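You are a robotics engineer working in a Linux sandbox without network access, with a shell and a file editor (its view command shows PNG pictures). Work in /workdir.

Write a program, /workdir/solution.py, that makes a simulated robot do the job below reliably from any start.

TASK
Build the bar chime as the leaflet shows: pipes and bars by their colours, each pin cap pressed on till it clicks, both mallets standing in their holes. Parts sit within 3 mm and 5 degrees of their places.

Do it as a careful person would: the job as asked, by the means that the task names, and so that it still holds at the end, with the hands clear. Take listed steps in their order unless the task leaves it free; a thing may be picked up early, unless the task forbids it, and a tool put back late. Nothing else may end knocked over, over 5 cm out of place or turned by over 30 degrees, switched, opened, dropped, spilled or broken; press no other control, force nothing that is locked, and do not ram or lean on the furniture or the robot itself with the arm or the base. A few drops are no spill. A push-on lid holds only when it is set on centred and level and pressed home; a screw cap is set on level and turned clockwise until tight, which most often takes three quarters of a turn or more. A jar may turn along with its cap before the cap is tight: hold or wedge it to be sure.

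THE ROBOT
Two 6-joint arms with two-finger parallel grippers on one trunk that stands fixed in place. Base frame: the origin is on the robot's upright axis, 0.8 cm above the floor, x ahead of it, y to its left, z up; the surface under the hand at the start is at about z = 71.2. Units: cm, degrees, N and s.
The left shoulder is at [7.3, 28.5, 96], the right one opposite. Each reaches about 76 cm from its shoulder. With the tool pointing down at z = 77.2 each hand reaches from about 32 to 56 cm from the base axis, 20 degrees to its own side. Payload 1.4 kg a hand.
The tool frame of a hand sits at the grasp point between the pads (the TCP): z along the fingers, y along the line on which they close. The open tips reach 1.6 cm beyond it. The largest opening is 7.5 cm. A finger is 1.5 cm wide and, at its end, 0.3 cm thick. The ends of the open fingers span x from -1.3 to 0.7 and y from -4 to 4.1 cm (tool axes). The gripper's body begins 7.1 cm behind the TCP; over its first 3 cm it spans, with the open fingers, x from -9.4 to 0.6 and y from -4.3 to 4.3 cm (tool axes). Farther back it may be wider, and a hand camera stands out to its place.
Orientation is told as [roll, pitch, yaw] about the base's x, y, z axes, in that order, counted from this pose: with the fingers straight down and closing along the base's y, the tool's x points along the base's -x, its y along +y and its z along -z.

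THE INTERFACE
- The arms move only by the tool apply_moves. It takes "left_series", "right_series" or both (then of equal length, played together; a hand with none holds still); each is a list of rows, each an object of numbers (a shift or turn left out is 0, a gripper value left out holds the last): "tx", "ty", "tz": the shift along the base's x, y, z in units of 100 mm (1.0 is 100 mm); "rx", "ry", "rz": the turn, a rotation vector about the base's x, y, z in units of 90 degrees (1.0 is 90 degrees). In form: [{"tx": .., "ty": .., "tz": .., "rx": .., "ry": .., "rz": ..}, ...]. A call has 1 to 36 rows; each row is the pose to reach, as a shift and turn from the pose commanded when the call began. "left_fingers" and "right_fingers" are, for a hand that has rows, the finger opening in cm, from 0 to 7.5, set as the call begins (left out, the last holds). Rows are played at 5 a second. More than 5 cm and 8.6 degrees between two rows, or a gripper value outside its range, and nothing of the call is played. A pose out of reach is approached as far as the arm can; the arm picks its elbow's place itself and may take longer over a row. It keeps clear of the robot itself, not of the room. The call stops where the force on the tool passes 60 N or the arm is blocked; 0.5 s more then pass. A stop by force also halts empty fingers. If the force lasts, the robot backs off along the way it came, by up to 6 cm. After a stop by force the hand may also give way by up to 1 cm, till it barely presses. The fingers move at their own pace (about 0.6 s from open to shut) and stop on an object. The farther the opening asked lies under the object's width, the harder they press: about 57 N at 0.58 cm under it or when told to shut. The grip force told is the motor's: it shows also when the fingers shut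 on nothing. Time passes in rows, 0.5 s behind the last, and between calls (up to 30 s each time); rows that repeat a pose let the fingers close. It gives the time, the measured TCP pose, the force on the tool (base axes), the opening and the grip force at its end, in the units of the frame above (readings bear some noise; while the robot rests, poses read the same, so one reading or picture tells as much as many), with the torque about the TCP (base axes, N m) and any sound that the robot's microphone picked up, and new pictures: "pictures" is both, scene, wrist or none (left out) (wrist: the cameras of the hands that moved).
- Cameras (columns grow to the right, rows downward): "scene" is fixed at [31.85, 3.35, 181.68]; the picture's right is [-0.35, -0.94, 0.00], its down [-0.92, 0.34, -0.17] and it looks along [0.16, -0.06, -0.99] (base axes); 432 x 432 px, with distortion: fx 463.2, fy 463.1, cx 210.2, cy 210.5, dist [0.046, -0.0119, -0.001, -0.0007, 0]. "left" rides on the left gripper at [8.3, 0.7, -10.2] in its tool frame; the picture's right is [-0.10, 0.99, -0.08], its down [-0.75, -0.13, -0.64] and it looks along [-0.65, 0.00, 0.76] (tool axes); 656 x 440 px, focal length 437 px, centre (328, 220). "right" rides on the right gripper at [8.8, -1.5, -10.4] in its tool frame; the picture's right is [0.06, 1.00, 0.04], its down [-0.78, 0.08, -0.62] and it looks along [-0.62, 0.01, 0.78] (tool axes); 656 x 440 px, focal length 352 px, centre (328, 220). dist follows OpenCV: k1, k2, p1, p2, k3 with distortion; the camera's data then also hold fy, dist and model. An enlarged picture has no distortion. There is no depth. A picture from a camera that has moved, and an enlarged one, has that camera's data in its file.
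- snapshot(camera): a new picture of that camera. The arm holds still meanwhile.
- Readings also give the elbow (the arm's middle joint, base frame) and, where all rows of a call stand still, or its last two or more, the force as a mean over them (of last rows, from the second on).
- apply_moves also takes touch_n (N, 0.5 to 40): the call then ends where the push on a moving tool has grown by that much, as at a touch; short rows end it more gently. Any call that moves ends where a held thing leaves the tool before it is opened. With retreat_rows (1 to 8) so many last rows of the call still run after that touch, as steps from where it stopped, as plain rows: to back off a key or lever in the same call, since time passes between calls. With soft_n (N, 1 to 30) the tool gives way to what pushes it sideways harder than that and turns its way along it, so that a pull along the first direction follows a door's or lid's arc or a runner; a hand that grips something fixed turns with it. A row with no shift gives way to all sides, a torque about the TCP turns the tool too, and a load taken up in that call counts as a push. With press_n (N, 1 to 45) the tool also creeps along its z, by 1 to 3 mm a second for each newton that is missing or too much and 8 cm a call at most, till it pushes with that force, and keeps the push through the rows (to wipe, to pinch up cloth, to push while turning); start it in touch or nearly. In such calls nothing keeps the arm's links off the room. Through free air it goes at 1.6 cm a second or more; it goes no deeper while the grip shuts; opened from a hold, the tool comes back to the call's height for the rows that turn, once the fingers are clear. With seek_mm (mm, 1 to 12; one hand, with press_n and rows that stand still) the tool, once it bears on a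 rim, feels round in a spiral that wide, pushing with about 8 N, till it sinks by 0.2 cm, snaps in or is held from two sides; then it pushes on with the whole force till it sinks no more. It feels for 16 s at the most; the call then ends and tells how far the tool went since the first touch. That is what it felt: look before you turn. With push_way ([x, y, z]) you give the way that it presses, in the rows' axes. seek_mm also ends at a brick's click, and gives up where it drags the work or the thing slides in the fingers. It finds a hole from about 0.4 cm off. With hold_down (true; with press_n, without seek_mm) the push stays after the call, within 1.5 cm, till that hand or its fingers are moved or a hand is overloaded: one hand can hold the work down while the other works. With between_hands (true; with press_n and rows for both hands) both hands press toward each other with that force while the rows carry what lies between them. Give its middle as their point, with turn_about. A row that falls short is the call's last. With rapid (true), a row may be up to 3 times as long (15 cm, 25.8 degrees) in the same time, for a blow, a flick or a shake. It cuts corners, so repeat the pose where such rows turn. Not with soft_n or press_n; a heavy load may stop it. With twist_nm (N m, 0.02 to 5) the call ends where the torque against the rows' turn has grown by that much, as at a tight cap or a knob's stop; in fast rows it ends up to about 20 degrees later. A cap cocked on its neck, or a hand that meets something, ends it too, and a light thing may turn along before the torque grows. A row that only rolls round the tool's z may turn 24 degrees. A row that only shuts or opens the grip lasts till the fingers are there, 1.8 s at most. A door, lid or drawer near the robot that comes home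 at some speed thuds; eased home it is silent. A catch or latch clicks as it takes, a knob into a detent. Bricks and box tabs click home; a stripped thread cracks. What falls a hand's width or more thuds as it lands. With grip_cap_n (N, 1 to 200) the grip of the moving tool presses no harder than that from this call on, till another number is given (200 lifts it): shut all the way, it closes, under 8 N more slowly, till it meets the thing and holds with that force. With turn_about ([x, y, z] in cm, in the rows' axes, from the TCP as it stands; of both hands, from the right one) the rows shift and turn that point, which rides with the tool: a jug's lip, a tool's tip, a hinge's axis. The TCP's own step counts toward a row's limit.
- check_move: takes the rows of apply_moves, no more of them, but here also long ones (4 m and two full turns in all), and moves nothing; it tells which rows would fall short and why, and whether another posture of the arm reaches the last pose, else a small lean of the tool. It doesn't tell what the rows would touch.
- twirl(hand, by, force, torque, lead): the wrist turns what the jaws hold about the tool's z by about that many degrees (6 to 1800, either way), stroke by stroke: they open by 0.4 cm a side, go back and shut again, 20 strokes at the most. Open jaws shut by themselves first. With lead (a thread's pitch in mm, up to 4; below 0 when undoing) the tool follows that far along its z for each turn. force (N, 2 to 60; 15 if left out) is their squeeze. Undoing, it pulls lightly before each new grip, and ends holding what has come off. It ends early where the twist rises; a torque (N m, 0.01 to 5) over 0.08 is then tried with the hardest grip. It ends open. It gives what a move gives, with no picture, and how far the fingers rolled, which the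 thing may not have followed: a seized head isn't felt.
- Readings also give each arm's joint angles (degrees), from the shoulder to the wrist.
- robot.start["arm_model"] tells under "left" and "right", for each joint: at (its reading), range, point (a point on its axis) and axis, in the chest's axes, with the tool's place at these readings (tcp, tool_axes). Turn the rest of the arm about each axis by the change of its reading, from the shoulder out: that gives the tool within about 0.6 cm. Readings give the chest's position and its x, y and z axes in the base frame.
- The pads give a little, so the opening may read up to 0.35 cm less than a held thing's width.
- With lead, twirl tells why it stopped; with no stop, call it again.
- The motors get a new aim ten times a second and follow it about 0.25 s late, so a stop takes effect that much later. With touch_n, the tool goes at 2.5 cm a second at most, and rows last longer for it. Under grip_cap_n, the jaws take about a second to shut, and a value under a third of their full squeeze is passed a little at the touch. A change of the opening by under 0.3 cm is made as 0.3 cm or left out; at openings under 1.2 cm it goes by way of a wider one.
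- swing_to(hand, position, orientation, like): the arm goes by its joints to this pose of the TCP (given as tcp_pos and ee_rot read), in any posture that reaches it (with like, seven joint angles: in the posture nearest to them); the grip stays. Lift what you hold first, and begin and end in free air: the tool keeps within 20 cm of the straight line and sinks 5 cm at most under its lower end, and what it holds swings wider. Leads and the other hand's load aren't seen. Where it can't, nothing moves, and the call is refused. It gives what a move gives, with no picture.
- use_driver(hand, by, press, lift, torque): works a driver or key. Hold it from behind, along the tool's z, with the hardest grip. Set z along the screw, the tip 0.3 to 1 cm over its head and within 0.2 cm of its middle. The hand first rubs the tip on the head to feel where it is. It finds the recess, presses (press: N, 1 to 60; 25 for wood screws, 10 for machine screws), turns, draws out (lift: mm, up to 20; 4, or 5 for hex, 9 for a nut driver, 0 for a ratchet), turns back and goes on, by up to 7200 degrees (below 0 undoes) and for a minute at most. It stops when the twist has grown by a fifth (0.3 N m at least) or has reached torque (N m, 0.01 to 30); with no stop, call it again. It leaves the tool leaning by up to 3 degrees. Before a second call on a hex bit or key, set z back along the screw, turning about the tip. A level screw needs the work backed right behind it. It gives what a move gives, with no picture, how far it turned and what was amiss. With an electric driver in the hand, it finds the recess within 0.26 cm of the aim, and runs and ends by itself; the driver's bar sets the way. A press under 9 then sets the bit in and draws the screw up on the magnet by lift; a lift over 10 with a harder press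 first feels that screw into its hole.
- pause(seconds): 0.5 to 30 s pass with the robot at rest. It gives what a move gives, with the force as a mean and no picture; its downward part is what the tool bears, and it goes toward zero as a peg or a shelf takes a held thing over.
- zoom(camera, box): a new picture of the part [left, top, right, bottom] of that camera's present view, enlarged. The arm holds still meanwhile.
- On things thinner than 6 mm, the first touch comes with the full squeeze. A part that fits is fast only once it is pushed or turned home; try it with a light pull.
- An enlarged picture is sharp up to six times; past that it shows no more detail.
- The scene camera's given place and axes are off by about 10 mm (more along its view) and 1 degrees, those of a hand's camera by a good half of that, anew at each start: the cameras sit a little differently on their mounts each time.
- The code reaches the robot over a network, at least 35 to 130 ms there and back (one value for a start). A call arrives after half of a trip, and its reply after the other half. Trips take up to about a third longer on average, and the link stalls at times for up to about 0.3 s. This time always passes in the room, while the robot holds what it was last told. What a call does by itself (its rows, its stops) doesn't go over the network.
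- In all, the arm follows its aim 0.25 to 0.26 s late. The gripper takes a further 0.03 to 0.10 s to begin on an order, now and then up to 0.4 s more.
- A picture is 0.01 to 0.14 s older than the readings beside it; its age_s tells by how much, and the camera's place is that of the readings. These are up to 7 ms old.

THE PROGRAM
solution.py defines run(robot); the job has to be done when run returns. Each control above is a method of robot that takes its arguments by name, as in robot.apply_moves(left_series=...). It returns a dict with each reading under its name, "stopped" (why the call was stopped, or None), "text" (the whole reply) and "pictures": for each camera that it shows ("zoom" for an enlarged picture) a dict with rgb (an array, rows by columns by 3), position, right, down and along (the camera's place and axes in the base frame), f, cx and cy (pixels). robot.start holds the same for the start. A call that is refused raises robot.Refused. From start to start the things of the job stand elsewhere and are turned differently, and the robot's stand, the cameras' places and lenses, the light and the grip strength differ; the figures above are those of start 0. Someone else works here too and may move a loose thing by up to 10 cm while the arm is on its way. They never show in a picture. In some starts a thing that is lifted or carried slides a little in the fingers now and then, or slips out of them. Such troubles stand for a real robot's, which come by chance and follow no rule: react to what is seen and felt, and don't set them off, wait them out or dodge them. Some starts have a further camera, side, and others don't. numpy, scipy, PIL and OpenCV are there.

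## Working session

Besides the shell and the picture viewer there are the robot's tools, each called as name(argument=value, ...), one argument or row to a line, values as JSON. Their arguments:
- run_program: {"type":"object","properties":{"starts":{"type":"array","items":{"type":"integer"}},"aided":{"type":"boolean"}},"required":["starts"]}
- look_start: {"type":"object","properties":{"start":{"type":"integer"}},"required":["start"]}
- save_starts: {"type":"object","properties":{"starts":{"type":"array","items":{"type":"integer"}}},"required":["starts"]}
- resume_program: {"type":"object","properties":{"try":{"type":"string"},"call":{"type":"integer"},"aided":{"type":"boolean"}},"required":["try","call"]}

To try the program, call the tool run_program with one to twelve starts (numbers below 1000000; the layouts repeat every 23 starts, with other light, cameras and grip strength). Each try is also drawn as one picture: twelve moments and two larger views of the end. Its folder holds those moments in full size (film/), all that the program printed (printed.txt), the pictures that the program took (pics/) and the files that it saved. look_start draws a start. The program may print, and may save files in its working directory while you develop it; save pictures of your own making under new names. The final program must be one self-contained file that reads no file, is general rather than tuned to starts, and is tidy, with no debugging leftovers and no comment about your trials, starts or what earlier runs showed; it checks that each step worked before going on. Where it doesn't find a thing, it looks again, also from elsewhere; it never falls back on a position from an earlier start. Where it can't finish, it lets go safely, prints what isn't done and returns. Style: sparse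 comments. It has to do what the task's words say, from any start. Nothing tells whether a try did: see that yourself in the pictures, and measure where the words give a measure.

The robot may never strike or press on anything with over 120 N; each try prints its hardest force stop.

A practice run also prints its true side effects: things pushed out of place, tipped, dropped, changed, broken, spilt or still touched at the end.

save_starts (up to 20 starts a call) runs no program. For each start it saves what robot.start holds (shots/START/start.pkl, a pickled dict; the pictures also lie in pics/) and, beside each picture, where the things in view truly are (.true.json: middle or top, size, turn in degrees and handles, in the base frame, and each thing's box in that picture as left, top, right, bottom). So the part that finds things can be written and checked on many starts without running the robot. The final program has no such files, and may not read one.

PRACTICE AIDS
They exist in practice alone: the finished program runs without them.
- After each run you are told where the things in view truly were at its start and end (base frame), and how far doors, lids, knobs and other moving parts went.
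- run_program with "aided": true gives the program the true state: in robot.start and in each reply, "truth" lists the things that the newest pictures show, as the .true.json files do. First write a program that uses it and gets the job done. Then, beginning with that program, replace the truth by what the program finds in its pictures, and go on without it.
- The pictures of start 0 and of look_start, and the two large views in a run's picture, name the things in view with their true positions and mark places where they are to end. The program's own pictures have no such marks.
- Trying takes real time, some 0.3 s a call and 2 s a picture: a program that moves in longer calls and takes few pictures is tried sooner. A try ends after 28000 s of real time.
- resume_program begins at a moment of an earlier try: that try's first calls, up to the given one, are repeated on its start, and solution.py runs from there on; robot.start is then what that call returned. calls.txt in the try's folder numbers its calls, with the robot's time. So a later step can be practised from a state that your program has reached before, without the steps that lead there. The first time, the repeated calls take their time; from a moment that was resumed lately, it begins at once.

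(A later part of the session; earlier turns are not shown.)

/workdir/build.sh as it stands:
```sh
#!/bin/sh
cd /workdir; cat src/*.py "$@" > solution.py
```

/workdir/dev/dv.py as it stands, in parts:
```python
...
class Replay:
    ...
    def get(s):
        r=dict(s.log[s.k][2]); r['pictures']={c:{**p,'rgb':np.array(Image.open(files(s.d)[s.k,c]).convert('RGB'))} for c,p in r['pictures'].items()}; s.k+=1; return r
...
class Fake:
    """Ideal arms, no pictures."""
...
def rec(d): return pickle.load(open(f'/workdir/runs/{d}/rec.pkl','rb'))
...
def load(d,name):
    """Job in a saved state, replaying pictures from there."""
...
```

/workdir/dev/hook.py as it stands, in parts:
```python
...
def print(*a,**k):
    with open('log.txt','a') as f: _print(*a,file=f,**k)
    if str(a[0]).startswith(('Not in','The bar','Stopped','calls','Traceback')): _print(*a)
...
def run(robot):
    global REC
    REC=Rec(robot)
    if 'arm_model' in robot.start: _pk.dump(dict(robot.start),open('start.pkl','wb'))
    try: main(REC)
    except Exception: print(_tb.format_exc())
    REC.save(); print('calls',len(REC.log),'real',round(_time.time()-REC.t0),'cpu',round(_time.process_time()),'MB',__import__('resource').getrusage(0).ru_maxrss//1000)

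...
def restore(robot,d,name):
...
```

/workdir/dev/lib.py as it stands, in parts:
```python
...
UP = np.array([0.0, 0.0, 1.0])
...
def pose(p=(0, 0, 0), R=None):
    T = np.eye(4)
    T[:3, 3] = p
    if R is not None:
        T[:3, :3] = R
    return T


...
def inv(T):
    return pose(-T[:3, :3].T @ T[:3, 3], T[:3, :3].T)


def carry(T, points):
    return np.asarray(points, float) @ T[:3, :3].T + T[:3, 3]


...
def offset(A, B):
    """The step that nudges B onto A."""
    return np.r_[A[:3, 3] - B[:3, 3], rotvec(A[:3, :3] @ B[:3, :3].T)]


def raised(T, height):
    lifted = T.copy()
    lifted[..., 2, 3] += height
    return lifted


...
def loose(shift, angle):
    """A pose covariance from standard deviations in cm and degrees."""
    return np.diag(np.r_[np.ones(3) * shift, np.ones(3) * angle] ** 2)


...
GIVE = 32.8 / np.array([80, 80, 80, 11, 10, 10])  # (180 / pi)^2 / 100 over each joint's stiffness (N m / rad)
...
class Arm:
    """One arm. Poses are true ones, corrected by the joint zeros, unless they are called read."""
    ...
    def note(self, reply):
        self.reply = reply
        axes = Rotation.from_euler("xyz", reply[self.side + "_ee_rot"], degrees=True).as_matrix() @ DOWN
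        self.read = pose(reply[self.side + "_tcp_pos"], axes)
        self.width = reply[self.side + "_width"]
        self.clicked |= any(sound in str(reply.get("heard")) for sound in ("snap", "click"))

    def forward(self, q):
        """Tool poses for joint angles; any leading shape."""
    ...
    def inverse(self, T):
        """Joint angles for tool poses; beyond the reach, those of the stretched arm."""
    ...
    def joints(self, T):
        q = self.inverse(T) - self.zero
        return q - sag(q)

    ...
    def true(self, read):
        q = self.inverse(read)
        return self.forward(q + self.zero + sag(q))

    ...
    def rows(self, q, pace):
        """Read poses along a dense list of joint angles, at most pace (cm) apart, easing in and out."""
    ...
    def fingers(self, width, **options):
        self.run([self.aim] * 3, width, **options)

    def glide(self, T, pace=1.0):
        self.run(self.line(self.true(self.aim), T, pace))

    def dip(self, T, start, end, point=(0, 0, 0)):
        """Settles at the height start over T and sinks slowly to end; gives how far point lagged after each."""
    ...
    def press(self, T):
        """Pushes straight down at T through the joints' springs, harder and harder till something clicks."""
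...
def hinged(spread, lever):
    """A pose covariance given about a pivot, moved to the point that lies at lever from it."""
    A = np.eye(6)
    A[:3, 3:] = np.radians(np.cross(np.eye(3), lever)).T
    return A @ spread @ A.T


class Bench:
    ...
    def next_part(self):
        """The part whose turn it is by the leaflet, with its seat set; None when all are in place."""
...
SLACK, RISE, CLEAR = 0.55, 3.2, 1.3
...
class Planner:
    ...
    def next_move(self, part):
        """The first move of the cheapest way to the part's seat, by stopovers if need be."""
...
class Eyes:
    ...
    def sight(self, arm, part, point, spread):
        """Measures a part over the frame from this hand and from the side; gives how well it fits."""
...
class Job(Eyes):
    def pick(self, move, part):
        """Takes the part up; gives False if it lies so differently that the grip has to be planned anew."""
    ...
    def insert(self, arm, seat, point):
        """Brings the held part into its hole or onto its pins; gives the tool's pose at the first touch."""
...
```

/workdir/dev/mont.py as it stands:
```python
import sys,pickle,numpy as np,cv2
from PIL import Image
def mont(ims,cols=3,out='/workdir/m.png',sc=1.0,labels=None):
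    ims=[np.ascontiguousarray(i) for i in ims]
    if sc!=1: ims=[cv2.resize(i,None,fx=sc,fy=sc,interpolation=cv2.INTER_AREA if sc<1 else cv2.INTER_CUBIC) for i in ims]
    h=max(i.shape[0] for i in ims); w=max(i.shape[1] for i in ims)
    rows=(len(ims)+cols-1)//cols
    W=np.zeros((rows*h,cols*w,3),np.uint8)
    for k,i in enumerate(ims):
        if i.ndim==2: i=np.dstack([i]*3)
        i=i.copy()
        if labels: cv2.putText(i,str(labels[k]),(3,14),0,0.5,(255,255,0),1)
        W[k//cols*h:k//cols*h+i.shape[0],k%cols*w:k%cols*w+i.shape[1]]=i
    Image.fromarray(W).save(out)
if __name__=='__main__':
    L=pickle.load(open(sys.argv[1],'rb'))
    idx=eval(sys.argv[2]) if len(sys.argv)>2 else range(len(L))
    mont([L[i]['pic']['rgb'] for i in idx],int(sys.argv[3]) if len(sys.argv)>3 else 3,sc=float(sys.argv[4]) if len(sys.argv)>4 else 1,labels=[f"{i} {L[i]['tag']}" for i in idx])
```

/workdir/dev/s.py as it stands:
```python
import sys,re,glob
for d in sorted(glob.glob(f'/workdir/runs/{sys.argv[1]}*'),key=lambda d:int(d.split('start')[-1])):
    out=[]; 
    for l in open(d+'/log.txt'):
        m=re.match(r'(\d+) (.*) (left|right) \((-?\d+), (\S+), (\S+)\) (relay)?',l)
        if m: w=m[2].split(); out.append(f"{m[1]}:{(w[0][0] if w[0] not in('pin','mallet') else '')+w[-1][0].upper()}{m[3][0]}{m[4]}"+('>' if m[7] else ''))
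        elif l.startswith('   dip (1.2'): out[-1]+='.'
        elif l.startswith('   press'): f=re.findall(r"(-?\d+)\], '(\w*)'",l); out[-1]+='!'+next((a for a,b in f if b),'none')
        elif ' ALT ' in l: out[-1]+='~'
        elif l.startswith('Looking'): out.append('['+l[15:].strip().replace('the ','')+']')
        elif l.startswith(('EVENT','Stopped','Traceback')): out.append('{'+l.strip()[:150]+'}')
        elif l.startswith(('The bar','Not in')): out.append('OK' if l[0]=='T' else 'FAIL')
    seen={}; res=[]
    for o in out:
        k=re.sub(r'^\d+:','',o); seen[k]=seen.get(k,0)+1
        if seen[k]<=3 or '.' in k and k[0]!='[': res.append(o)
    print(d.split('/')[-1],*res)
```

```bash
cd /workdir; python dev/s.py 025 | cut -c1-2500; cp -r src /workdir/dev/src_025
```

```text
025_start6 58:rPl0. 80:oPl39. 103:yPl10. 125:gPl32. 147:bPl45~. 169:pPl18. 202:rBl0. 226:oBl10. 248:yBl0. 272:gBl0~.. 304:bBl10~. 326:pBl18..~.~ 376:Cl0.!18 401:Cl0.!25 427:Cl10.!19 452:Cl18.!24 479:Cl32.!19 505:Cr10> 517:Cl10.!19 554:Ml40..~ 589:Ml50. OK
025_start8 58:rPl39... 96:oPr52. 119:yPl39. 142:gPr39. 165:bPl32 [blue pipe is not where it was.] 178:bPl32 [blue pipe is not where it was.] 190:bPr39. 212:pPr32. 244:rBl18. 266:oBl18. 288:yBl18. 310:gBl25. 332:bBr32. 355:pBr32. 387:Cl0 390:Cr125> [right arm: out of reach.] 403:Cl0 406:Cr125> [right arm: out of reach.] 419:Cl0 422:Cr125> [right arm: out of reach.] 454:Cr90.~!20 480:Cl10.!12 505:Cl32.!14 529:Cr32.!14 554:Cr25.!13 578:Cr25.!14 612:Ml60.....~ 677:Mr50~.~ [mallet doesn't sit in its place.] 712:Mr50~.~ [mallet doesn't sit in its place.] 747:Ml60~...~ [mallet doesn't sit in its place.] 802:Mr90. OK
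025_start10 63:rPl32. 85:oPl45. 107:yPl39. 130:gPr45 [green pipe is not where it was.] 148:gPl39. 171:bPl25. 194:pPl25 [purple pipe is not where it was.] 212:pPl25~. 249:rBl10. 271:oBl10. 293:yBl10. 315:gBl18. 337:bBl18. 359:pBr32. 397:Cl0.!14 421:Cl10 [pin cap is not where it was.] 439:Cl0.!26 466:Cl18 [pin cap is not where it was.] 484:Cr18> 496:Cl0.!24 523:Cr39. {EVENT 546 ['heard: snap', 'stops so far: 1', 'stopped in row 13 (right hand): the arm was blocked; the commanded pose is now the measured one']}!32 552:Cl18 [pin cap is not where it was.] 570:Cl18 587:Cl0 590:Cl70 607:Cr32.!13 635:Cl90.!19 675:Ml50... 720:Mr50. OK
025_start11 60:rPl39. 82:oPl60. 104:yPr52~. 127:gPl25.. 158:bPr45~. 181:pPr45... 232:rBl10. 256:oBl-12. 280:yBl10. 302:gBl0> 316:gBl0. 338:bBl25. 361:pBl32. 397:Cl10.!none [pin cap doesn't sit in its place.] 440:Cl25............ [pin cap doesn't go in.] 564:Cl0............ [pin cap doesn't go in.] 688:Cr45............ [pin cap doesn't go in.] 812:Cl-12.!none [pin cap doesn't sit in its place.] 855:Cl45............ 979:Cl10~.!none [pin cap doesn't sit in its place.] 1022:Cl-35~. [left arm: out of reach.] 1060:Cr60. {EVENT 1081 ['stops so far: 1', 'stopped in row 16 (right hand): the arm was blocked; the commanded pose is now the measured one']}!none 1100:Cl60..!none~ 1147:Cl32. {EVENT 1170 ['heard: snap', 'stops so far: 2', 'stopped in row 10 (left hand): the arm was blocked (hand on something outside); the commanded pose is n}!34 1176:Cl0~.!none 1219:Cl0.!none 1262:Cl25~. {EVENT 1286 ['stops so far: 3', 'stopped in row 10 (left hand): the arm was blocked (hand on something outside); the commanded pose is now the measured}!none 1305:Cr45. {EVENT 1326 ['stops so far: 4', 'stopped in row 14 (right hand): the arm was blocked; the commanded pose is now the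 measured one']}!none 1345:Cr45....~........ 1470:Cl45.......~!none [no grip reaches pin cap.] 1571:Cl52...........~. 1696:Cl-12............ 1821:Cl10..~!35 1856:Cr39.... {EVENT 1903 ['stops so far: 5', 'stopped in row 13 (right hand): the arm was blocked; the commanded pose is now the measured one']}!none 1923:Cl0.!none 1967:Cr39............ 2092:Cl25.!35 2120:Cl18. {EVENT 2145 ['stops so far: 6', 'stopped in row 9 (left hand): the arm was blocked (hand on something outside); the commanded pose is now the measured }!none 2165:Cl10.!none 2209:Cl32. {EVENT 2232 ['heard: snap', 'stops so far: 7', 'stopped in row 11 (left hand): the arm was blocked; the commanded pose is now the measured one']}!35 [no grip reaches pin cap.] [no grip reaches pin cap.] {Stopped: the pin cap can't be fitted.} FAIL
025_start24 57:rPl39. 79:oPr52.... 126:yPr60 [yellow pipe is not where it was.] 140:yPr52~... 178:gPr39. 200:bPl45.. 231:pPl125> [purple pipe is not where it was.] 251:pPr32. 285:rBl18. 307:oBl18. 329:yBl18. 351:gBl25. 373:bBr32. 396:pBr25. 429:Cl10.!12 453:Cl0.~!13 477:Cl18.!14 502:Cr32.!13 527:Cr25.!13 551:Cr25.!15 586:Ml60. 611:Mr50~..~ OK
025_start26 58:rPl52..... 113:oPl52. 136:yPl25. 158:gPl25. 181:bPr52.. 212:pPl32. 246:rBl10. 268:oBl18. 290:yBl18. 312:gBl18. 334:bBl25. 356:pBl39. 390:Cl0.!25 416:Cl45.!21 442:Cl10..!14 475:Cl18 479:Cr140> [pin cap is not where it was.] 494:Cl39.!13 519:Cl39...!21 561:Cl25..!31 608:Ml50.~ [mallet doesn't sit in its place.] 644:Ml40. 669:Mr60~.~ [mallet doesn't sit in its place.] 705:Ml60. OK
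```

View /workdir/runs/025_start8/film.png

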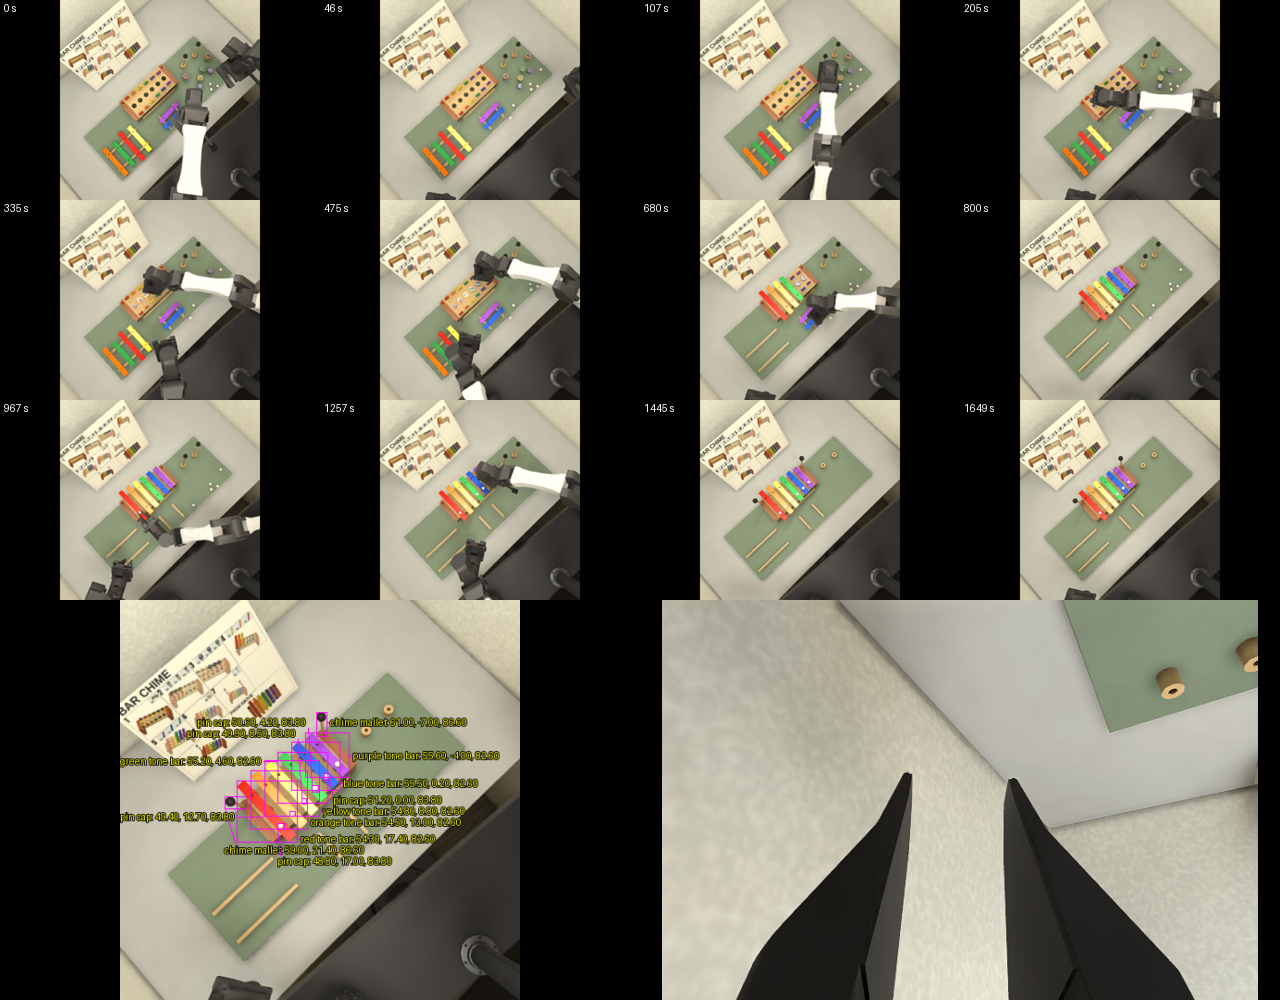

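```bash
cd /workdir; awk '/^397 pin/,/^564 pin/' runs/025_start11/log.txt | cut -c1-260 | head -24; grep -E '^[0-9]+ pin cap|press' runs/025_start11/log.txt | grep -B1 press | grep -v '^--' | sed "s/, '', '')/)/g; s/the commanded pose is now the measured one//; s/stopped in row//; s/the arm was //; s/ pin cap//" | cut -c1-230
```

```text
397 pin cap left (10, 0, 1.15)  755.5
   dip (2.4, -0.15) [-0.05  0.01 -0.1 ] [ 0.08 -0.06  0.4 ]
   moved [-0.28 -0.2   0.16] width -0.15 hold [ 0.22  0.    0.21  0.    0.25 -0.  ]
   dip (2.6, 1.5) [ 0.04 -0.02 -0.06] [ 0.07 -0.09  0.19]
   sight 410  [0.66, 0.9, 0.78, 0.82] foot [ 0.23 -0.07  1.6 ] lean [ 1.  -0.7] dhold [-0.1  0.   0.2 -0.5  1.4  0.1] lag [ 0.07 -0.09  0.18]
   dip (1.2, np.float64(-0.95)) [-0.02 -0.04 -0.05] [ 0.07 -0.06  0.21]
   sight 414  [0.83, 0.96, 0.81, 0.82] foot [-0.   -0.03 -0.79] lean [-0.   0.3] dhold [ 0.  -0.  -0.   0.1  0.1 -0. ] lag [ 0.07 -0.06  0.21]
   press [([1, 0, 14], '', ''), ([-1, 1, 19], '', ''), ([0, 1, 24], '', ''), ([2, -1, 27], '', ''), ([1, 0, 33], '', ''), ([2, 0, 40], '', ''), ([0, 0, 46], '', ''), ([4, 0, -1], '', '')]
   sight 427  [0.95, 0.93, 0.79, 0.83] foot [-0.03  0.01 -0.8 ] lean [0.5 0.2] dhold  lag [-0.1  -0.   -0.24]
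Looking again: the pin cap doesn't sit in its place.
SURVEY 440 pinc -19,-27,-6.7; pinc -22,-21,-6.7; pinc -25,-36,-8.0; pinc -19,-44,-8.0; pinc -24,-23,-8.0; pinc ?; malm -1,-23,8.1; malm -1,-32,8.1
kept 440 call 440
440 pin cap left (25, 0, 1.15)  832.2
   dip (2.4, -0.15) [0.09 0.04 0.03] [ 0.04 -0.03  0.26]
   moved [-0.28 -0.12  0.14] width -0.12 hold [ 0.11  0.    0.05  0.    0.23 -0.  ]
   dip (2.6, 1.5) [-0.02  0.01 -0.09] [ 0.08 -0.08  0.19]
   sight 453  [0.76, 1.0, 0.69, 0.78] foot [ 0.26 -0.06  1.67] lean [ 2.  -0.3] dhold [-0.1  0.   0.1  0.2  2.  -0.1] lag [ 0.08 -0.07  0.18]
   dip (1.2, np.float64(-0.95)) [-0.08 -0.08 -0.04] [ 0.32 -0.11  1.39]
   sight 457  [0.57, 0.83, 0.67, 0.76] foot [ 0.19 -0.11  0.48] lean [ 3.9 -1.2] dhold [-0.  -0.  -0.  -0.   4.8 -0. ] lag [ 0.34 -0.12  1.37]
   dip (2.6, 1.5) [-0.04 -0.09 -0.03] [ 0.03 -0.09  0.19]
   sight 461  [0.84, 0.96, 0.67, 0.75] foot [-0.09 -0.08  1.65] lean [ 3.9 -1.4] dhold [-0.   0.  -0.  -0.4 -0.7  0.2] lag [ 0.02 -0.09  0.19]
   dip (1.2, np.float64(-0.95)) [-0.13 -0.02 -0.07] [ 0.59 -0.14  1.45]
   sight 465  [0.8, 0.79, 0.7, 0.76] foot [ 0.55 -0.09  0.51] lean [ 1.3 -0.2] dhold [ 0.   0.  -0.   0.1  3.1 -0.1] lag [ 0.64 -0.15  1.44]
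   dip (2.6, 1.5) [-0.1  -0.04 -0.1 ] [ 0.04 -0.07  0.16]
397 left (10, 0, 1.15)  755.5
   press [([1, 0, 14]), ([-1, 1, 19]), ([0, 1, 24]), ([2, -1, 27]), ([1, 0, 33]), ([2, 0, 40]), ([0, 0, 46]), ([4, 0, -1])]
812 left (-12, 0, 1.15)  1589.2
   press [([-2, 0, 12]), ([1, 0, 20]), ([1, 0, 25]), ([0, 0, 30]), ([-2, 0, 35]), ([-1, 1, 41]), ([-2, 0, 47]), ([2, -1, 0])]
979 left (10, 0, 1.15)  1917.6
   press [([-1, 0, 14]), ([0, 1, 20]), ([0, 0, 24]), ([1, 0, 28]), ([1, 1, 34]), ([0, 0, 41]), ([1, 0, 48]), ([-1, 0, -2])]
1060 right (60, 0, 1.15)  2056.7
   press [([-1, 0, 14]), ([-2, 0, 21]), ([-1, 0, 25], '', ' 16 (right hand): blocked; '), ([0, 0, 1]), ([-2, -3, 0])]
1100 left (60, 0, 1.15)  2142.9
   press [([0, 0, 11]), ([-1, 0, 14]), ([-1, 0, 3]), ([-2, 1, 2])]
1147 left (32, 0, 1.15)  2227.2
   press [([-1, 1, 14]), ([-1, 1, 20]), ([2, 0, 23]), ([0, 0, 29]), ([1, 0, 34], 'snap', ' 10 (left hand): blocked (hand on something outside); '), ([-4, -1, 1]), ([1, 0, -4])]
1176 left (0, 0, 1.15)  2295.5
   press [([2, 0, 15]), ([0, 0, 20]), ([0, 0, 24]), ([2, 0, 30]), ([1, 0, 36]), ([1, 0, 42]), ([2, 0, 49]), ([-1, 0, 0])]
1219 left (0, 0, 1.15)  2357.8
   press [([0, 0, 13]), ([2, 0, 21]), ([0, 0, 25]), ([0, 0, 29]), ([1, 0, 35]), ([1, 0, 41]), ([3, -1, 48]), ([2, -1, -1])]
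1262 left (25, 0, 1.15)  2427.0
   press [([-1, 0, 14]), ([0, 0, 20]), ([0, 0, 23]), ([0, 0, 29]), ([-1, 0, 35]), ([-1, 0, 42], '', ' 10 (left hand): blocked (hand on something outside); '), ([1, -1, 1]), ([-2, 0, -1])]
1305 right (45, 0, 1.15)  2500.4
   press [([0, 1, 14]), ([0, 1, 20]), ([-2, -2, 25], '', ' 14 (right hand): blocked; '), ([-4, -6, -1]), ([-1, 0, 1])]
1470 left (45, 0, 1.15)  2827.6
   press [([2, 0, 12]), ([2, -1, 16]), ([3, -1, 18]), ([0, 0, -3]), ([3, -1, -1])]
1821 left (10, 0, 1.15)  3487.9
   press [([-3, 1, 18]), ([-2, 0, 24]), ([-1, 1, 29]), ([-1, 1, 35], 'snap', ''), ([-1, 0, 5])]
1856 right (39, 0, 1.15)  3517.0
   press [([1, 1, 14]), ([0, 0, 20]), ([1, 2, 25]), ([0, 2, 32], '', ' 13 (right hand): blocked; '), ([0, 0, 1]), ([-6, -7, -1])]
1923 left (0, 0, 1.15)  3679.6
   press [([-2, 0, 13]), ([-3, 1, 19]), ([-1, 0, 24]), ([1, 0, 30]), ([2, 0, 36]), ([4, -1, 43]), ([-1, 0, 48]), ([-1, 1, -1])]
2092 left (25, 0, 1.15)  3999.2
   press [([1, 0, 14]), ([-1, 1, 20]), ([-1, 0, 25]), ([1, 0, 31]), ([-1, 0, 35], 'snap', ''), ([-2, 1, -1])]
2120 left (18, 0, 1.15)  4065.5
   press [([0, 0, 15]), ([-1, 0, 21]), ([0, 1, 24]), ([1, 0, 30]), ([-1, 1, 36]), ([0, 0, 43]), ([-3, 1, 49], '', ' 9 (left hand): blocked (hand on something outside); '), ([-2, 1, 1]), ([-1, 1, -1])]
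2165 left (10, 0, 1.15)  4134.3
   press [([-2, 1, 13]), ([-1, 1, 19]), ([1, 0, 26]), ([1, -1, 29]), ([0, 0, 35]), ([-2, 1, 41]), ([2, 0, 48]), ([-2, 1, -2])]
2209 left (32, 0, 1.15)  4207.7
   press [([0, 0, 15]), ([0, 0, 20]), ([0, 0, 24]), ([2, 0, 30]), ([0, 0, 35], 'snap', ' 11 (left hand): blocked; '), ([-1, 0, 1]), ([-1, 0, -2])]
```

```bash
cd /workdir/dev && cat > w7.py <<'EOF'
from dv import *
for d in ('025_start11','025_start10'):
    L=rec(d); 
    for m in re.finditer(r'sight (\d+).*\n(?:EVENT.*\n)*   press (.*)',open(f'../runs/{d}/log.txt').read()):
        n=int(m[1]); k=n+1; side='left' if 'left' in re.findall(r'\n\d+ pin cap (\w+)',m.string[:m.start()])[-1] else 'right'
        a=Arm(Fake(11),side); a.note(L[k][2]); q=a.inverse(a.read); sink=a.forward(q)[2,3]-a.forward(q+np.eye(6))[:,2,3]; T0=a.read
        P=eval(m[2]); out=[]
        for j,p in enumerate(P):
            if p[0][2]<8: break
            a.note(L[k+1+j][2]); out.append(round(float(a.read[2,3]-T0[2,3]),1)); F=14+7*j; last=p
        print(n,side[0],last[0][2],last[1],'BLOCK' if last[2] else '','dq',(F*sink*GIVE)[1:5].round(),'d',np.linalg.norm(offset(a.forward(q+F*sink*GIVE),T0).reshape(2,3),axis=1).round(),'z',out,'grip',L[k][2][side+'_grasp_force'])
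EOF
python w7.py; for s in 6 8 24 26; do python - <<EOF
from dv import *
L=rec('025_start$s'); print($s,max(l[2].get('left_grasp_force',0) for l in L),max(l[2].get('right_grasp_force',0) for l in L))
EOF
done
```

```text
414 l 46   dq [14.  9.  3. -2.] d [15. 26.] z [-0.2, -0.4, -0.8, -1.6, -1.7, -1.9, -2.0] grip 50.8
829 l 47   dq [ 14.   6. -25.   2.] d [14.  6.] z [-0.2, -0.4, -0.8, -1.0, -1.4, -1.6, -1.7] grip 51.1
996 l 48   dq [14.  9.  3. -1.] d [15. 26.] z [-0.2, -0.3, -0.7, -1.3, -1.4, -1.5, -1.6] grip 51.3
1077 r 25  BLOCK dq [12.  8. 29. -2.] d [30. 49.] z [-0.9, -1.5, -0.3] grip 51.0
1125 l 14   dq [ 5.  4. 23.  1.] d [15. 32.] z [-0.6, -0.8] grip 50.4
1164 l 34 snap BLOCK dq [10.  9. 23.  0.] d [21. 43.] z [-0.3, -0.7, -1.2, -1.3, -0.4] grip 51.1
1193 l 49   dq [ 15.   8. -11.  -2.] d [14. 12.] z [-0.2, -0.3, -0.8, -1.2, -1.6, -1.7, -1.8] grip 50.6
1236 l 48   dq [ 15.   8. -11.  -2.] d [14. 13.] z [-0.3, -0.5, -0.8, -1.4, -1.7, -1.9, -2.0] grip 51.2
1279 l 42  BLOCK dq [13. 10. 19. -0.] d [21. 42.] z [-0.3, -0.5, -1.1, -1.4, -1.5, -0.4] grip 50.9
1322 r 25  BLOCK dq [12.  8. 22. -1.] d [26. 43.] z [-0.9, -1.4, -0.3] grip 51.2
1535 l 18   dq [ 8.  7. 25. -0.] d [20. 40.] z [-0.7, -1.2, -1.7] grip 51.0
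1846 l 35 snap  dq [ 9.  6.  3. -1.] d [11. 18.] z [-0.3, -0.5, -1.1, -1.3] grip 51.5
1898 r 32  BLOCK dq [15. 10. 25. -1.] d [29. 49.] z [-1.0, -1.5, -2.4, -0.5] grip 50.6
1940 l 48   dq [ 16.   8. -11.  -1.] d [16. 14.] z [-0.3, -0.5, -1.0, -1.4, -1.7, -1.8, -2.0] grip 51.3
2109 l 35 snap  dq [12.  9. 16. -1.] d [19. 37.] z [-0.3, -0.5, -1.2, -1.3, -1.7] grip 51.1
2137 l 49  BLOCK dq [18. 11. 12. -2.] d [22. 40.] z [-0.3, -0.5, -1.2, -1.8, -2.0, -2.1, -0.6] grip 51.3
2182 l 48   dq [18. 10.  3. -1.] d [20. 31.] z [-0.3, -0.5, -0.9, -1.9, -2.0, -2.2, -2.3] grip 51.3
2226 l 35 snap BLOCK dq [13. 10. 24. -2.] d [24. 47.] z [-0.4, -0.8, -1.4, -1.7, -0.4] grip 50.8
414 l 14 snap  dq [ 4.  2. -4.  0.] d [4. 2.] z [-0.3] grip 52.8
457 l 26 snap  dq [ 8.  4. -7.  1.] d [8. 5.] z [-0.3, -0.5, -0.6] grip 53.0
514 l 24 snap  dq [ 8.  4. -5. -5.] d [8. 9.] z [-0.6, -0.7, -0.9] grip 52.7
541 r 32 snap BLOCK dq [14.  9. 23.  1.] d [26. 46.] z [-0.7, -1.1, -1.9, -0.4] grip 53.1
624 r 13 snap  dq [ 5.  3.  7. -1.] d [10. 16.] z [-0.8] grip 52.8
652 l 19 snap  dq [ 7.  4. 14.  2.] d [11. 25.] z [-0.4, -0.8] grip 52.8
6 50.6 50.5
8 56.7 56.7
24 59.7 59.6
26 56.7 56.5
```

```bash
cd /workdir
for s in 8 26 24; do echo == $s; awk '/^[0-9]+ mallet/{p=1} p' runs/025_start$s/log.txt | grep -v -E 'dip|kept|SURVEY|moved' | sed 's/ lag.*//; s/  */ /g' | cut -c1-170; done
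```

```text
== 8
612 mallet left (60, 0, 0.5) 1270.8
 sight 626 [0.97, 0.99, 0.0, 0.0, 0.81, 0.74] foot [-0.02 -0.11 2.02] lean [ 1. -0.1] dhold [-0.1 -0. 0. -0. 1. -0.1]
 sight 631 [1.0, 0.97, 0.0, 0.0, 0.81, 0.69] foot [ 0.15 -0.03 -0.09] lean [-0.1 -0.1] dhold [ 0. 0. 0. -0. 0.5 0. ]
 sight 636 [0.97, 1.0, 0.0, 0.0, 0.83, 0.72] foot [0.04 0.01 1.67] lean [ 0. -0.2] dhold [-0. -0. 0. -0. -0.2 -0. ]
 sight 641 [0.99, 0.98, 0.0, 0.0, 0.81, 0.75] foot [ 0.91 -0.19 -0.05] lean [-1.5 0. ] dhold [-0. -0. -0. -0. -0. -0.]
 sight 646 [0.99, 1.0, 0.0, 0.0, 0.81, 0.72] foot [ 0.03 -0.1 1.55] lean [ 0.2 -0. ] dhold [ 0. 0. -0. -0. 0.1 -0. ]
 sight 651 [1.0, 0.99, 0.0, 0.0, 0.81, 0.7] foot [ 0.66 -0.22 -0.03] lean [-1. 0.3] dhold [-0. -0. 0. -0. 0.1 -0. ]
 sight 656 [1.0, 0.99, 0.0, 0.0, 0.83, 0.73] foot [ 0.09 -0.04 1.59] lean [ 0. -0.1] dhold [ 0. 0. -0. -0. 0. 0.]
 sight 661 [1.0, 0.99, 0.0, 0.0, 0.84, 0.76] foot [ 0.89 -0.27 -0.03] lean [-1.5 0.4] dhold [-0. -0. 0. -0. -0.1 -0. ]
 sight 666 [0.97, 1.0, 0.0, 0.0, 0.79, 0.73] foot [0.11 0.03 1.43] lean [0.2 0.1] dhold [ 0. 0. -0. -0. 0.2 -0. ]
 sight 671 [0.99, 0.99, 0.0, 0.0, 0.78, 0.73] foot [ 0. 0.01 -0.87] lean [ 0. -0.1] dhold [ 0. 0. 0. -0. 0.1 -0. ]
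 sight 677 ALT [0.98, 0.98, 0.0, 0.0, 0.84, 0.76] foot [ 0.11 0.05 -2.99] lean [-1.2 1.9] dhold 
677 mallet right (50, 0, 0.5) 1306.9
 sight 691 ALT [0.95, 0.99, 0.66, 0.0, 0.78, 0.81] foot [0.46 0.85 1.63] lean [-1.5 -1.8] dhold [-0.1 0. 0. -1.3 -2.3 0.3]
 sight 696 [0.93, 0.95, 0.0, 0.0, 0.82, 0.8] foot [ 0.24 -0.16 -1.02] lean [0.3 0.3] dhold [-0. 0. 0. 0. 0. 0.1]
 sight 702 ALT [0.93, 0.98, 1.0, 0.0, 0.82, 0.79] foot [ 0.34 -0.21 -3.02] lean [-1.5 -0.5] dhold 
Looking again: the mallet doesn't sit in its place.
712 mallet right (50, 0, 0.5) 1444.8
 sight 726 ALT [1.0, 0.99, 0.79, 0.0, 0.8, 0.81] foot [0.95 0.71 1.57] lean [-2.8 -1.1] dhold [-0.1 0. 0. -0.5 -3.2 -0.6]
 sight 731 [0.95, 0.93, 0.09, 0.0, 0.81, 0.78] foot [ 0.23 -0.09 -1.01] lean [-0. 0.1] dhold [-0. -0. 0. 0. -0.1 0.1]
 sight 737 ALT [0.95, 0.95, 0.25, 0.0, 0.82, 0.77] foot [ 0.27 -0.14 -3.07] lean [0.2 0. ] dhold 
Looking again: the mallet doesn't sit in its place.
747 mallet left (60, 0, 0.5) 1498.4
 sight 761 ALT [1.0, 0.88, 0.0, 0.0, 0.84, 0.73] foot [ 1.08 -0.59 1.34] lean [-3.3 1.9] dhold [-0.2 -0. -0.2 0. -4.4 0.7]
 sight 766 [1.0, 0.94, 0.0, 0.0, 0.85, 0.75] foot [-0.07 -0.11 -0.23] lean [ 0.1 -0.1] dhold [-0. 0. -0. -0.1 0.4 0.2]
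 sight 771 [1.0, 0.96, 0.0, 0.0, 0.86, 0.72] foot [-0.07 0.03 1.53] lean [ 0.5 -0.5] dhold [-0. -0. -0. -0. 0.1 0.1]
 sight 776 [1.0, 0.95, 0.0, 0.0, 0.88, 0.69] foot [ 0.68 -0.37 -0.23] lean [-1. 0.5] dhold [-0. 0. -0. -0.1 -0.1 0.1]
 sight 781 [1.0, 0.96, 0.0, 0.0, 0.86, 0.72] foot [-0.09 0.04 1.08] lean [ 0.7 -0.3] dhold [ 0. -0. 0. -0. 0.2 0. ]
 sight 786 [1.0, 0.94, 0.0, 0.0, 0.85, 0.72] foot [ 0.13 0.03 -0.65] lean [-0.2 -0.2] dhold [-0. 0. -0. -0. -0.1 0. ]
 sight 792 ALT [1.0, 0.77, 0.0, 0.0, 0.87, 0.75] foot [ 0.24 0.27 -2.93] lean [ 3.4 -2.7] dhold 
Looking again: the mallet doesn't sit in its place.
802 mallet right (90, 0, 0.5) 1594.9
 sight 816 [0.96, 1.0, 0.78, 0.0, 0.81, 0.82] foot [-0.55 -0.25 1.9 ] lean [1.2 1.1] dhold [ 0. 0. -0. 0. 1.6 -0.6]
 sight 821 [0.96, 0.97, 0.77, 0.0, 0.83, 0.81] foot [ 0.29 0.06 -0.34] lean [-0.4 -0.1] dhold [ 0. -0. 0. 0.1 0.3 -0.1]
 sight 827 [0.99, 0.96, 0.81, 0.0, 0.8, 0.76] foot [ 0.07 0.02 -2.95] lean [-0.3 0.4] dhold 
The bar chime is built.
calls 830 real 2029 cpu 253 MB 278
== 26
608 mallet left (50, 0, 0.5) 1242.7
 sight 622 [0.93, 1.0, 0.0, 0.0, 0.67, 0.36] foot [0.08 0.08 1.49] lean [-0.5 -0.5] dhold [-0. 0. -0. -0.5 -0.6 0.6]
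 sight 627 [0.97, 1.0, 0.0, 0.0, 0.67, 0.4] foot [ 0. 0.01 -0.55] lean [0.1 0.2] dhold [-0. -0. 0. -0. 0.3 0. ]
 sight 633 ALT [0.37, 1.0, 0.0, 0.0, 0.7, 0.42] foot [ 0.15 0.27 -2.66] lean [-2.4 -0.1] dhold 
Looking again: the mallet doesn't sit in its place.
644 mallet left (40, 0, 0.5) 1304.6
 sight 658 [0.94, 0.97, 0.0, 0.0, 0.71, 0.42] foot [0.38 0.09 1.59] lean [-1.1 -0.5] dhold [-0.1 -0. 0. -0.5 -1.3 0.4]
 sight 663 [0.96, 1.0, 0.0, 0.0, 0.72, 0.41] foot [ 0.02 0.05 -1.01] lean [0. 0.3] dhold [-0. 0. -0. -0. -0.3 0. ]
 sight 669 [0.29, 0.92, 0.0, 0.0, 0.74, 0.38] foot [-0.07 -0.16 -2.63] lean [-1.4 2.2] dhold 
669 mallet right (60, 0, 0.5) 1334.6
 sight 683 ALT [0.96, 0.99, 0.98, 0.0, 0.88, 0.59] foot [0.95 0.98 1.71] lean [-3.9 -3.1] dhold [-0. 0. -0. -0.3 -5. 0.5]
 sight 688 [0.99, 0.99, 0.71, 0.62, 0.86, 0.57] foot [ 0.09 -0.07 -0.56] lean [ 0.4 -0. ] dhold [-0. 0. 0. 0.1 -0. 0.1]
 sight 694 ALT [0.51, 0.99, 0.54, 0.67, 0.83, 0.57] foot [ 0.38 -0.19 -2.76] lean [ 0.1 -0.6] dhold 
Looking again: the mallet doesn't sit in its place.
705 mallet left (60, 0, 0.5) 1408.9
 sight 719 [1.0, 0.97, 0.0, 0.0, 0.86, 0.71] foot [0.4 0.01 1.65] lean [-1.6 -0.2] dhold [-0.1 -0. 0. -0.5 -1.6 0.8]
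 sight 724 [1.0, 0.98, 0.0, 0.0, 0.84, 0.72] foot [ 0.03 -0.09 -0.61] lean [0.2 0.2] dhold [-0. 0. 0. -0. 0.1 0.1]
 sight 730 [1.0, 0.98, 0.0, 0.0, 0.84, 0.72] foot [ 0.03 -0.03 -2.77] lean [0.8 0.7] dhold 
The bar chime is built.
calls 733 real 1889 cpu 184 MB 280
== 24
586 mallet left (60, 0, 0.5) 1169.5
 sight 600 [0.97, 0.99, 1.0, 0.0, 0.81, 0.56] foot [-0.4 0.55 1.75] lean [ 2.6 -1.7] dhold [-0.1 0. 0.1 -0.3 2.9 0.8]
 sight 605 [1.0, 0.98, 0.76, 0.0, 0.78, 0.66] foot [ 0.17 0.04 -0.46] lean [-1.5 -0.2] dhold [ 0. 0. -0. -0.1 -0.9 0.2]
 sight 611 [1.0, 0.95, 0.24, 0.0, 0.75, 0.46] foot [ 0.06 0.04 -2.97] lean [ 2.9 -0.9] dhold 
611 mallet right (50, 0, 0.5) 1205.9
 sight 625 ALT [0.99, 1.0, 0.29, 0.71, 0.85, 0.85] foot [1.11 0.82 1.54] lean [-3.7 -2.1] dhold [-0.1 0. 0.1 -0. -4.9 0.1]
 sight 630 [1.0, 1.0, 0.0, 0.64, 0.89, 0.82] foot [ 0.39 0.41 -0.05] lean [-0.3 -0.5] dhold [ 0. 0. -0. 0.2 0.8 -0.1]
 sight 635 [0.99, 0.99, 0.0, 0.57, 0.89, 0.82] foot [-0.26 -0.04 1.53] lean [0.9 0.4] dhold [ 0. -0. 0. 0.1 -0.3 0.2]
 sight 640 [1.0, 0.99, 0.0, 0.55, 0.85, 0.66] foot [ 0.12 -0.22 -1.07] lean [0. 0.8] dhold [ 0.1 -0. -0.1 -0. -0. 0. ]
 sight 646 ALT [1.0, 0.98, 0.0, 0.4, 0.86, 0.77] foot [ 0.21 -0.13 -3.02] lean [-2.6 1.2] dhold 
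The bar chime is built.
calls 649 real 1626 cpu 193 MB 284
```

```bash
cd /workdir/dev; ls ../runs/025_start8 | grep -v -E '^(o[0-9]|lo_|si_|st_)'; cat > w8.py <<'EOF'
from dv import *
D={6:([(43.5,37.8),(45.7,34.3),(47.9,30.7),(50.1,27.2),(52.3,23.7),(54.5,20.1)],[(43.5,37.9),(45.7,34.3),(47.9,30.7),(50.2,27.2),(52.3,23.7),(54.7,20.1)],[(45.8,43.1),(60.8,19.9)]),
10:([(51.6,24.3),(51.9,20),(52.3,15.9),(52.7,11.7),(53.1,7.5),(53.5,3.4)],[(51.6,24.3),(51.9,20.1),(52.3,15.8),(52.7,11.8),(53,7.5),(53.4,3.4)],[(56.6,28.3),(58.9,.8)]),
24:([(55.7,18.3),(55.7,14.05),(55.7,9.8),(55.7,5.6),(55.7,1.4),(55.7,-2.8)],[(55.8,18.3),(55.7,14),(55.7,9.9),(55.7,5.6),(55.6,1.4),(55.6,-2.9)],[(61.2,21.5),(60.4,-6.1)]),
26:([(55,24.2),(55.3,20.1),(55.5,16.1),(55.6,12.2),(55.9,8.1),(56.1,4.2)],[(55.1,24.2),(55.3,20.1),(55.5,16.1),(55.6,12),(55.9,8.1),(56.2,4.1)],[(59.4,28),(61.2,1.2)]),
8:([(54.3,17.4),(54.5,13),(54.8,8.8),(55.1,4.6),(55.4,.2),(55.7,-4)],[(54.3,17.4),(54.5,13),(54.8,8.8),(55.2,4.6),(55.5,.2),(55.6,-4)],[(59,21.4),(61,-7)])}
for k,(p,b,m) in D.items():
    c=lambda x:np.array(x)@[1,1j]; y=1j*(2.5-np.arange(6))*4.1; a,o=np.polyfit(y,(3*c(p)+c(b))/4,1); u=a/abs(a)
    print(k,round(abs(a),3),'bars',np.abs(c(b)-o-a*y).round(2),'mallets',((c(m)-o-a*np.array([4.935+13.535j,4.935-13.535j]))/u).round(2))
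EOF
python w8.py; python - <<'EOF'
import cv2,numpy as np
ims=[cv2.imread(f'/workdir/runs/025_start{s}/o{n}.jpg') for s,n in ((8,646),(8,702),(24,611))]
w=max(i.shape[1] for i in ims); cv2.imwrite('/workdir/m.png',np.vstack([np.pad(i,((0,0),(0,w-i.shape[1]),(0,0))) for i in ims]))
EOF
```

```text
calls.txt
film
film.png
log.txt
pics
printed.txt
rec.pkl
solution.py
start.pkl
6 1.018 bars [0.08 0.02 0.04 0.08 0.05 0.17] mallets [-0.27-0.09j  0.18-0.16j]
10 1.023 bars [0.07 0.05 0.09 0.08 0.09 0.07] mallets [0.34+0.22j 0.14+0.32j]
24 1.03 bars [0.08 0.06 0.07 0.01 0.08 0.1 ] mallets [ 0.39-0.15j -0.35+0.12j]
26 0.977 bars [0.08 0.06 0.05 0.16 0.04 0.1 ] mallets [-0.27+0.41j  0.11+0.01j]
8 1.045 bars [0.06 0.09 0.03 0.11 0.12 0.09] mallets [-0.16+0.29j -0.05+0.1j ]
```

View /workdir/m.png

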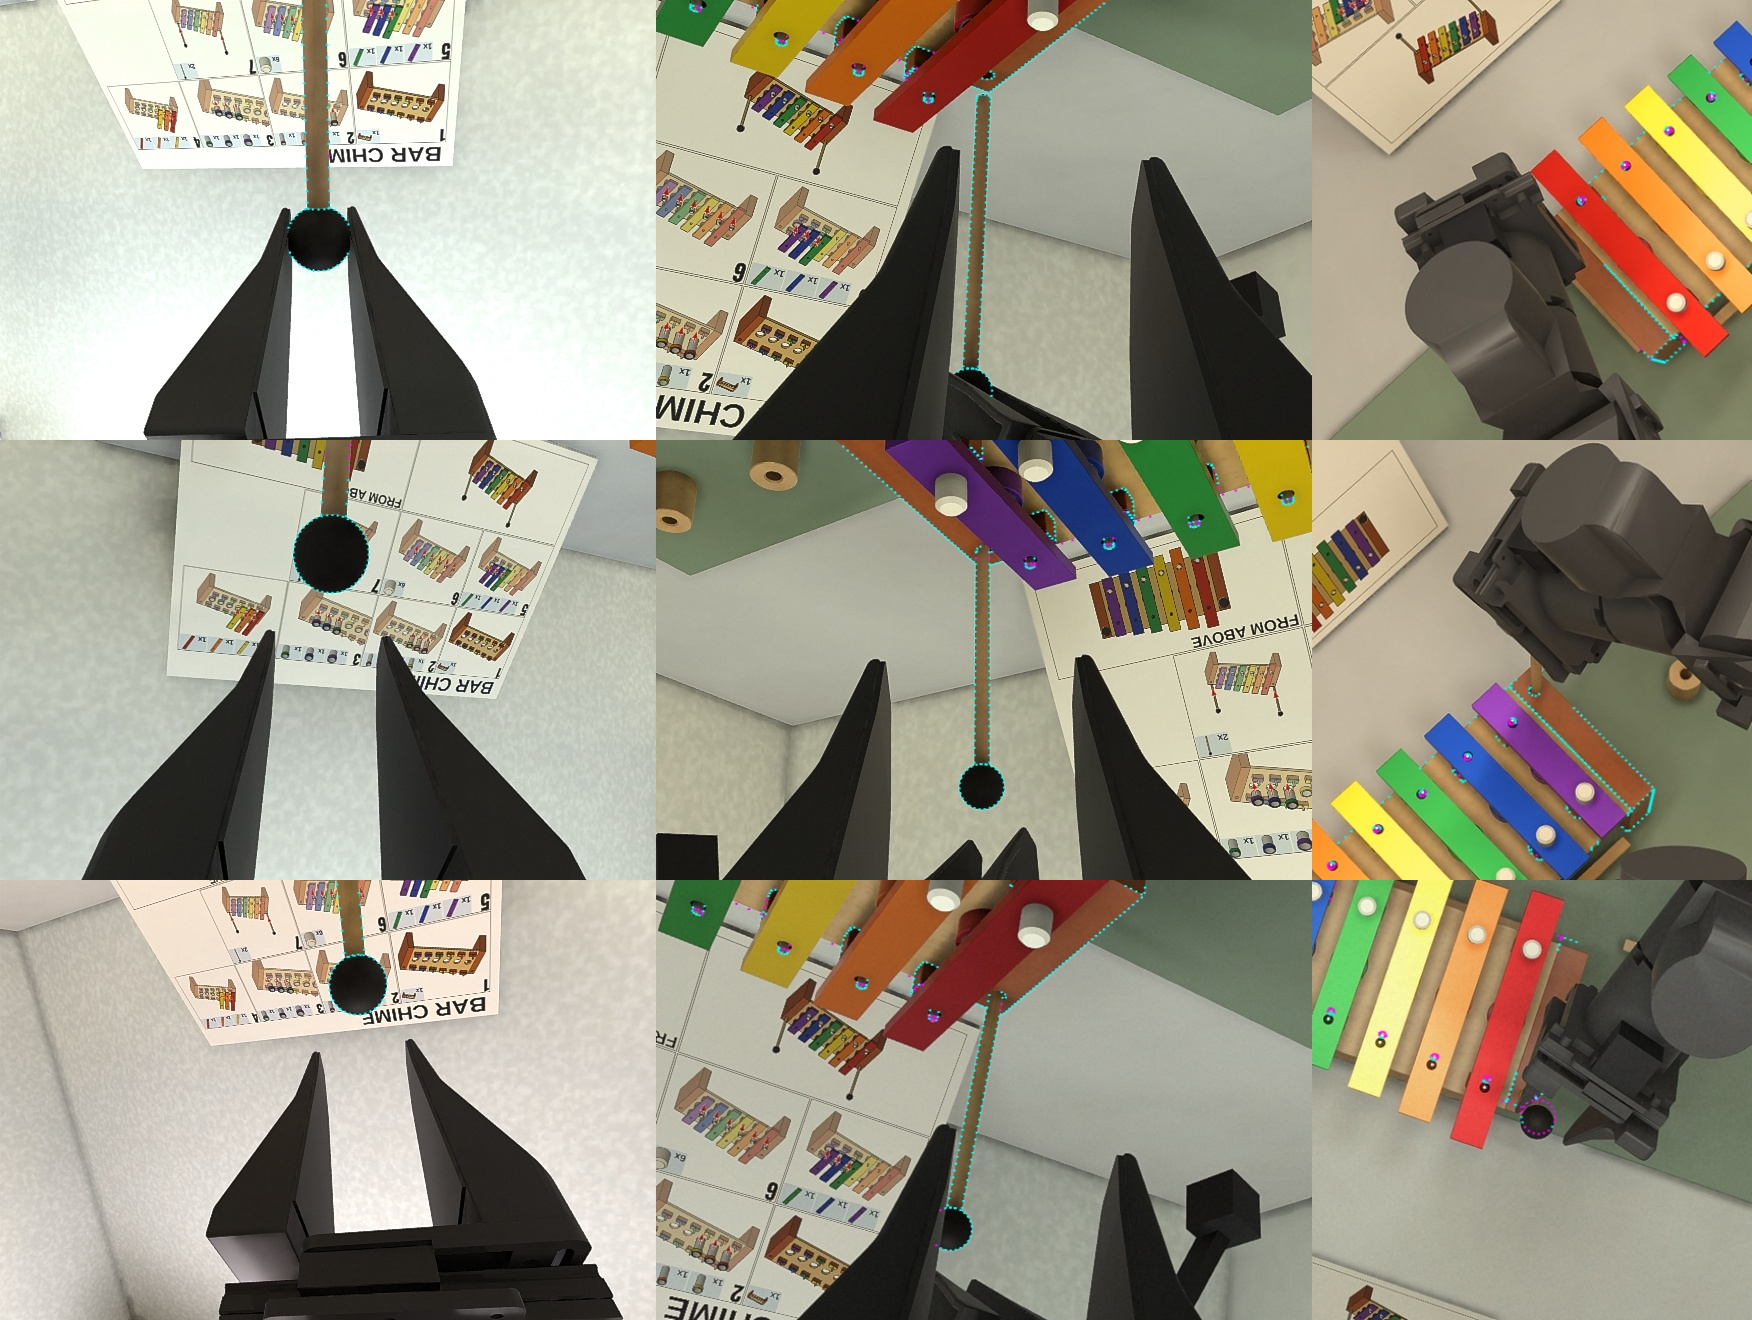

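```bash
cd /workdir
python - <<'EOF'
import json;t=json.load(open('/workdir/shots/1/pics/000_scene.true.json')); t=t['things'] if isinstance(t,dict) else t
print([x for x in t if 'mallet' in x['name']][0])
EOF
cat > dev/m6.py <<'EOF'
def main(robot):
    J,S=restore(robot,'/workdir/runs/025_start24','586'); B=J.bench; part=B.next_part(); move=J.plan.next_move(part); arm=move.arm
    J.pick(move,part); seat=move.place@inv(move.grip); point=carry(seat,part.foot)+UP*part.entry
    home=raised(J.insert(arm,seat,point),-part.entry); arm.glide(home,.5)
    def meas(tag):
        load,arm.load=arm.load,None; h=arm.hold; part.T=seat
        J.sight(arm,part,point,hinged(loose((.06,.06,.3),3),UP*(part.length-part.entry/2))); arm.load=load
        tr=[t['centre'] for l in REC.log[-3:] for t in l[2].get('truth',[]) if 'mallet' in t['name'] and t['centre'][2]>84]
        print('M',tag,'head',(part.T-seat)[:3,3],'true',tr[:1],'w',arm.width)
    for v in 'ABCEABCEABCE':
        meas(v+' held')
        if v=='B': arm.glide(raised(home,-.5),.3)
        if v in 'CE':
            q=arm.joints(home); sink=arm.forward(q)[2,3]-arm.forward(q+np.eye(6))[:,2,3]
            arm.run(arm.rows(np.linspace(q,q+2*sink*GIVE,12),.3))
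        if v!='A': meas(v+' down')
        if v=='E':
            arm.fingers(0,grip_cap_n=2); arm.fingers(part.width+.3)
        arm.load=None; arm.fingers(part.width+2*SLACK,grip_cap_n=200); meas(v+' open')
        arm.glide(raised(arm.T,RISE)); meas(v+' away')
        T=arm.T@arm.hold@move.grip; d=(arm.T@arm.hold-part.T)[:3,3]
        arm.dip(T,2,-.15); arm.fingers(0); arm.load=part; arm.hold=inv(arm.T)@pose(d)@part.T
        home=pose(d)@seat@inv(arm.hold); arm.dip(home,1.,0)
EOF
./build.sh dev/hook.py dev/m6.py
```

```text
{'name': 'chime mallet', 'centre': [54.6, -16.9, 81.4], 'size': [2.2, 2.2, 17.8], 'yaw': -90.0, 'tilt': 0, 'foot_top_z': [72.5, 90.3], 'box': [250, 137, 261, 164]}
```

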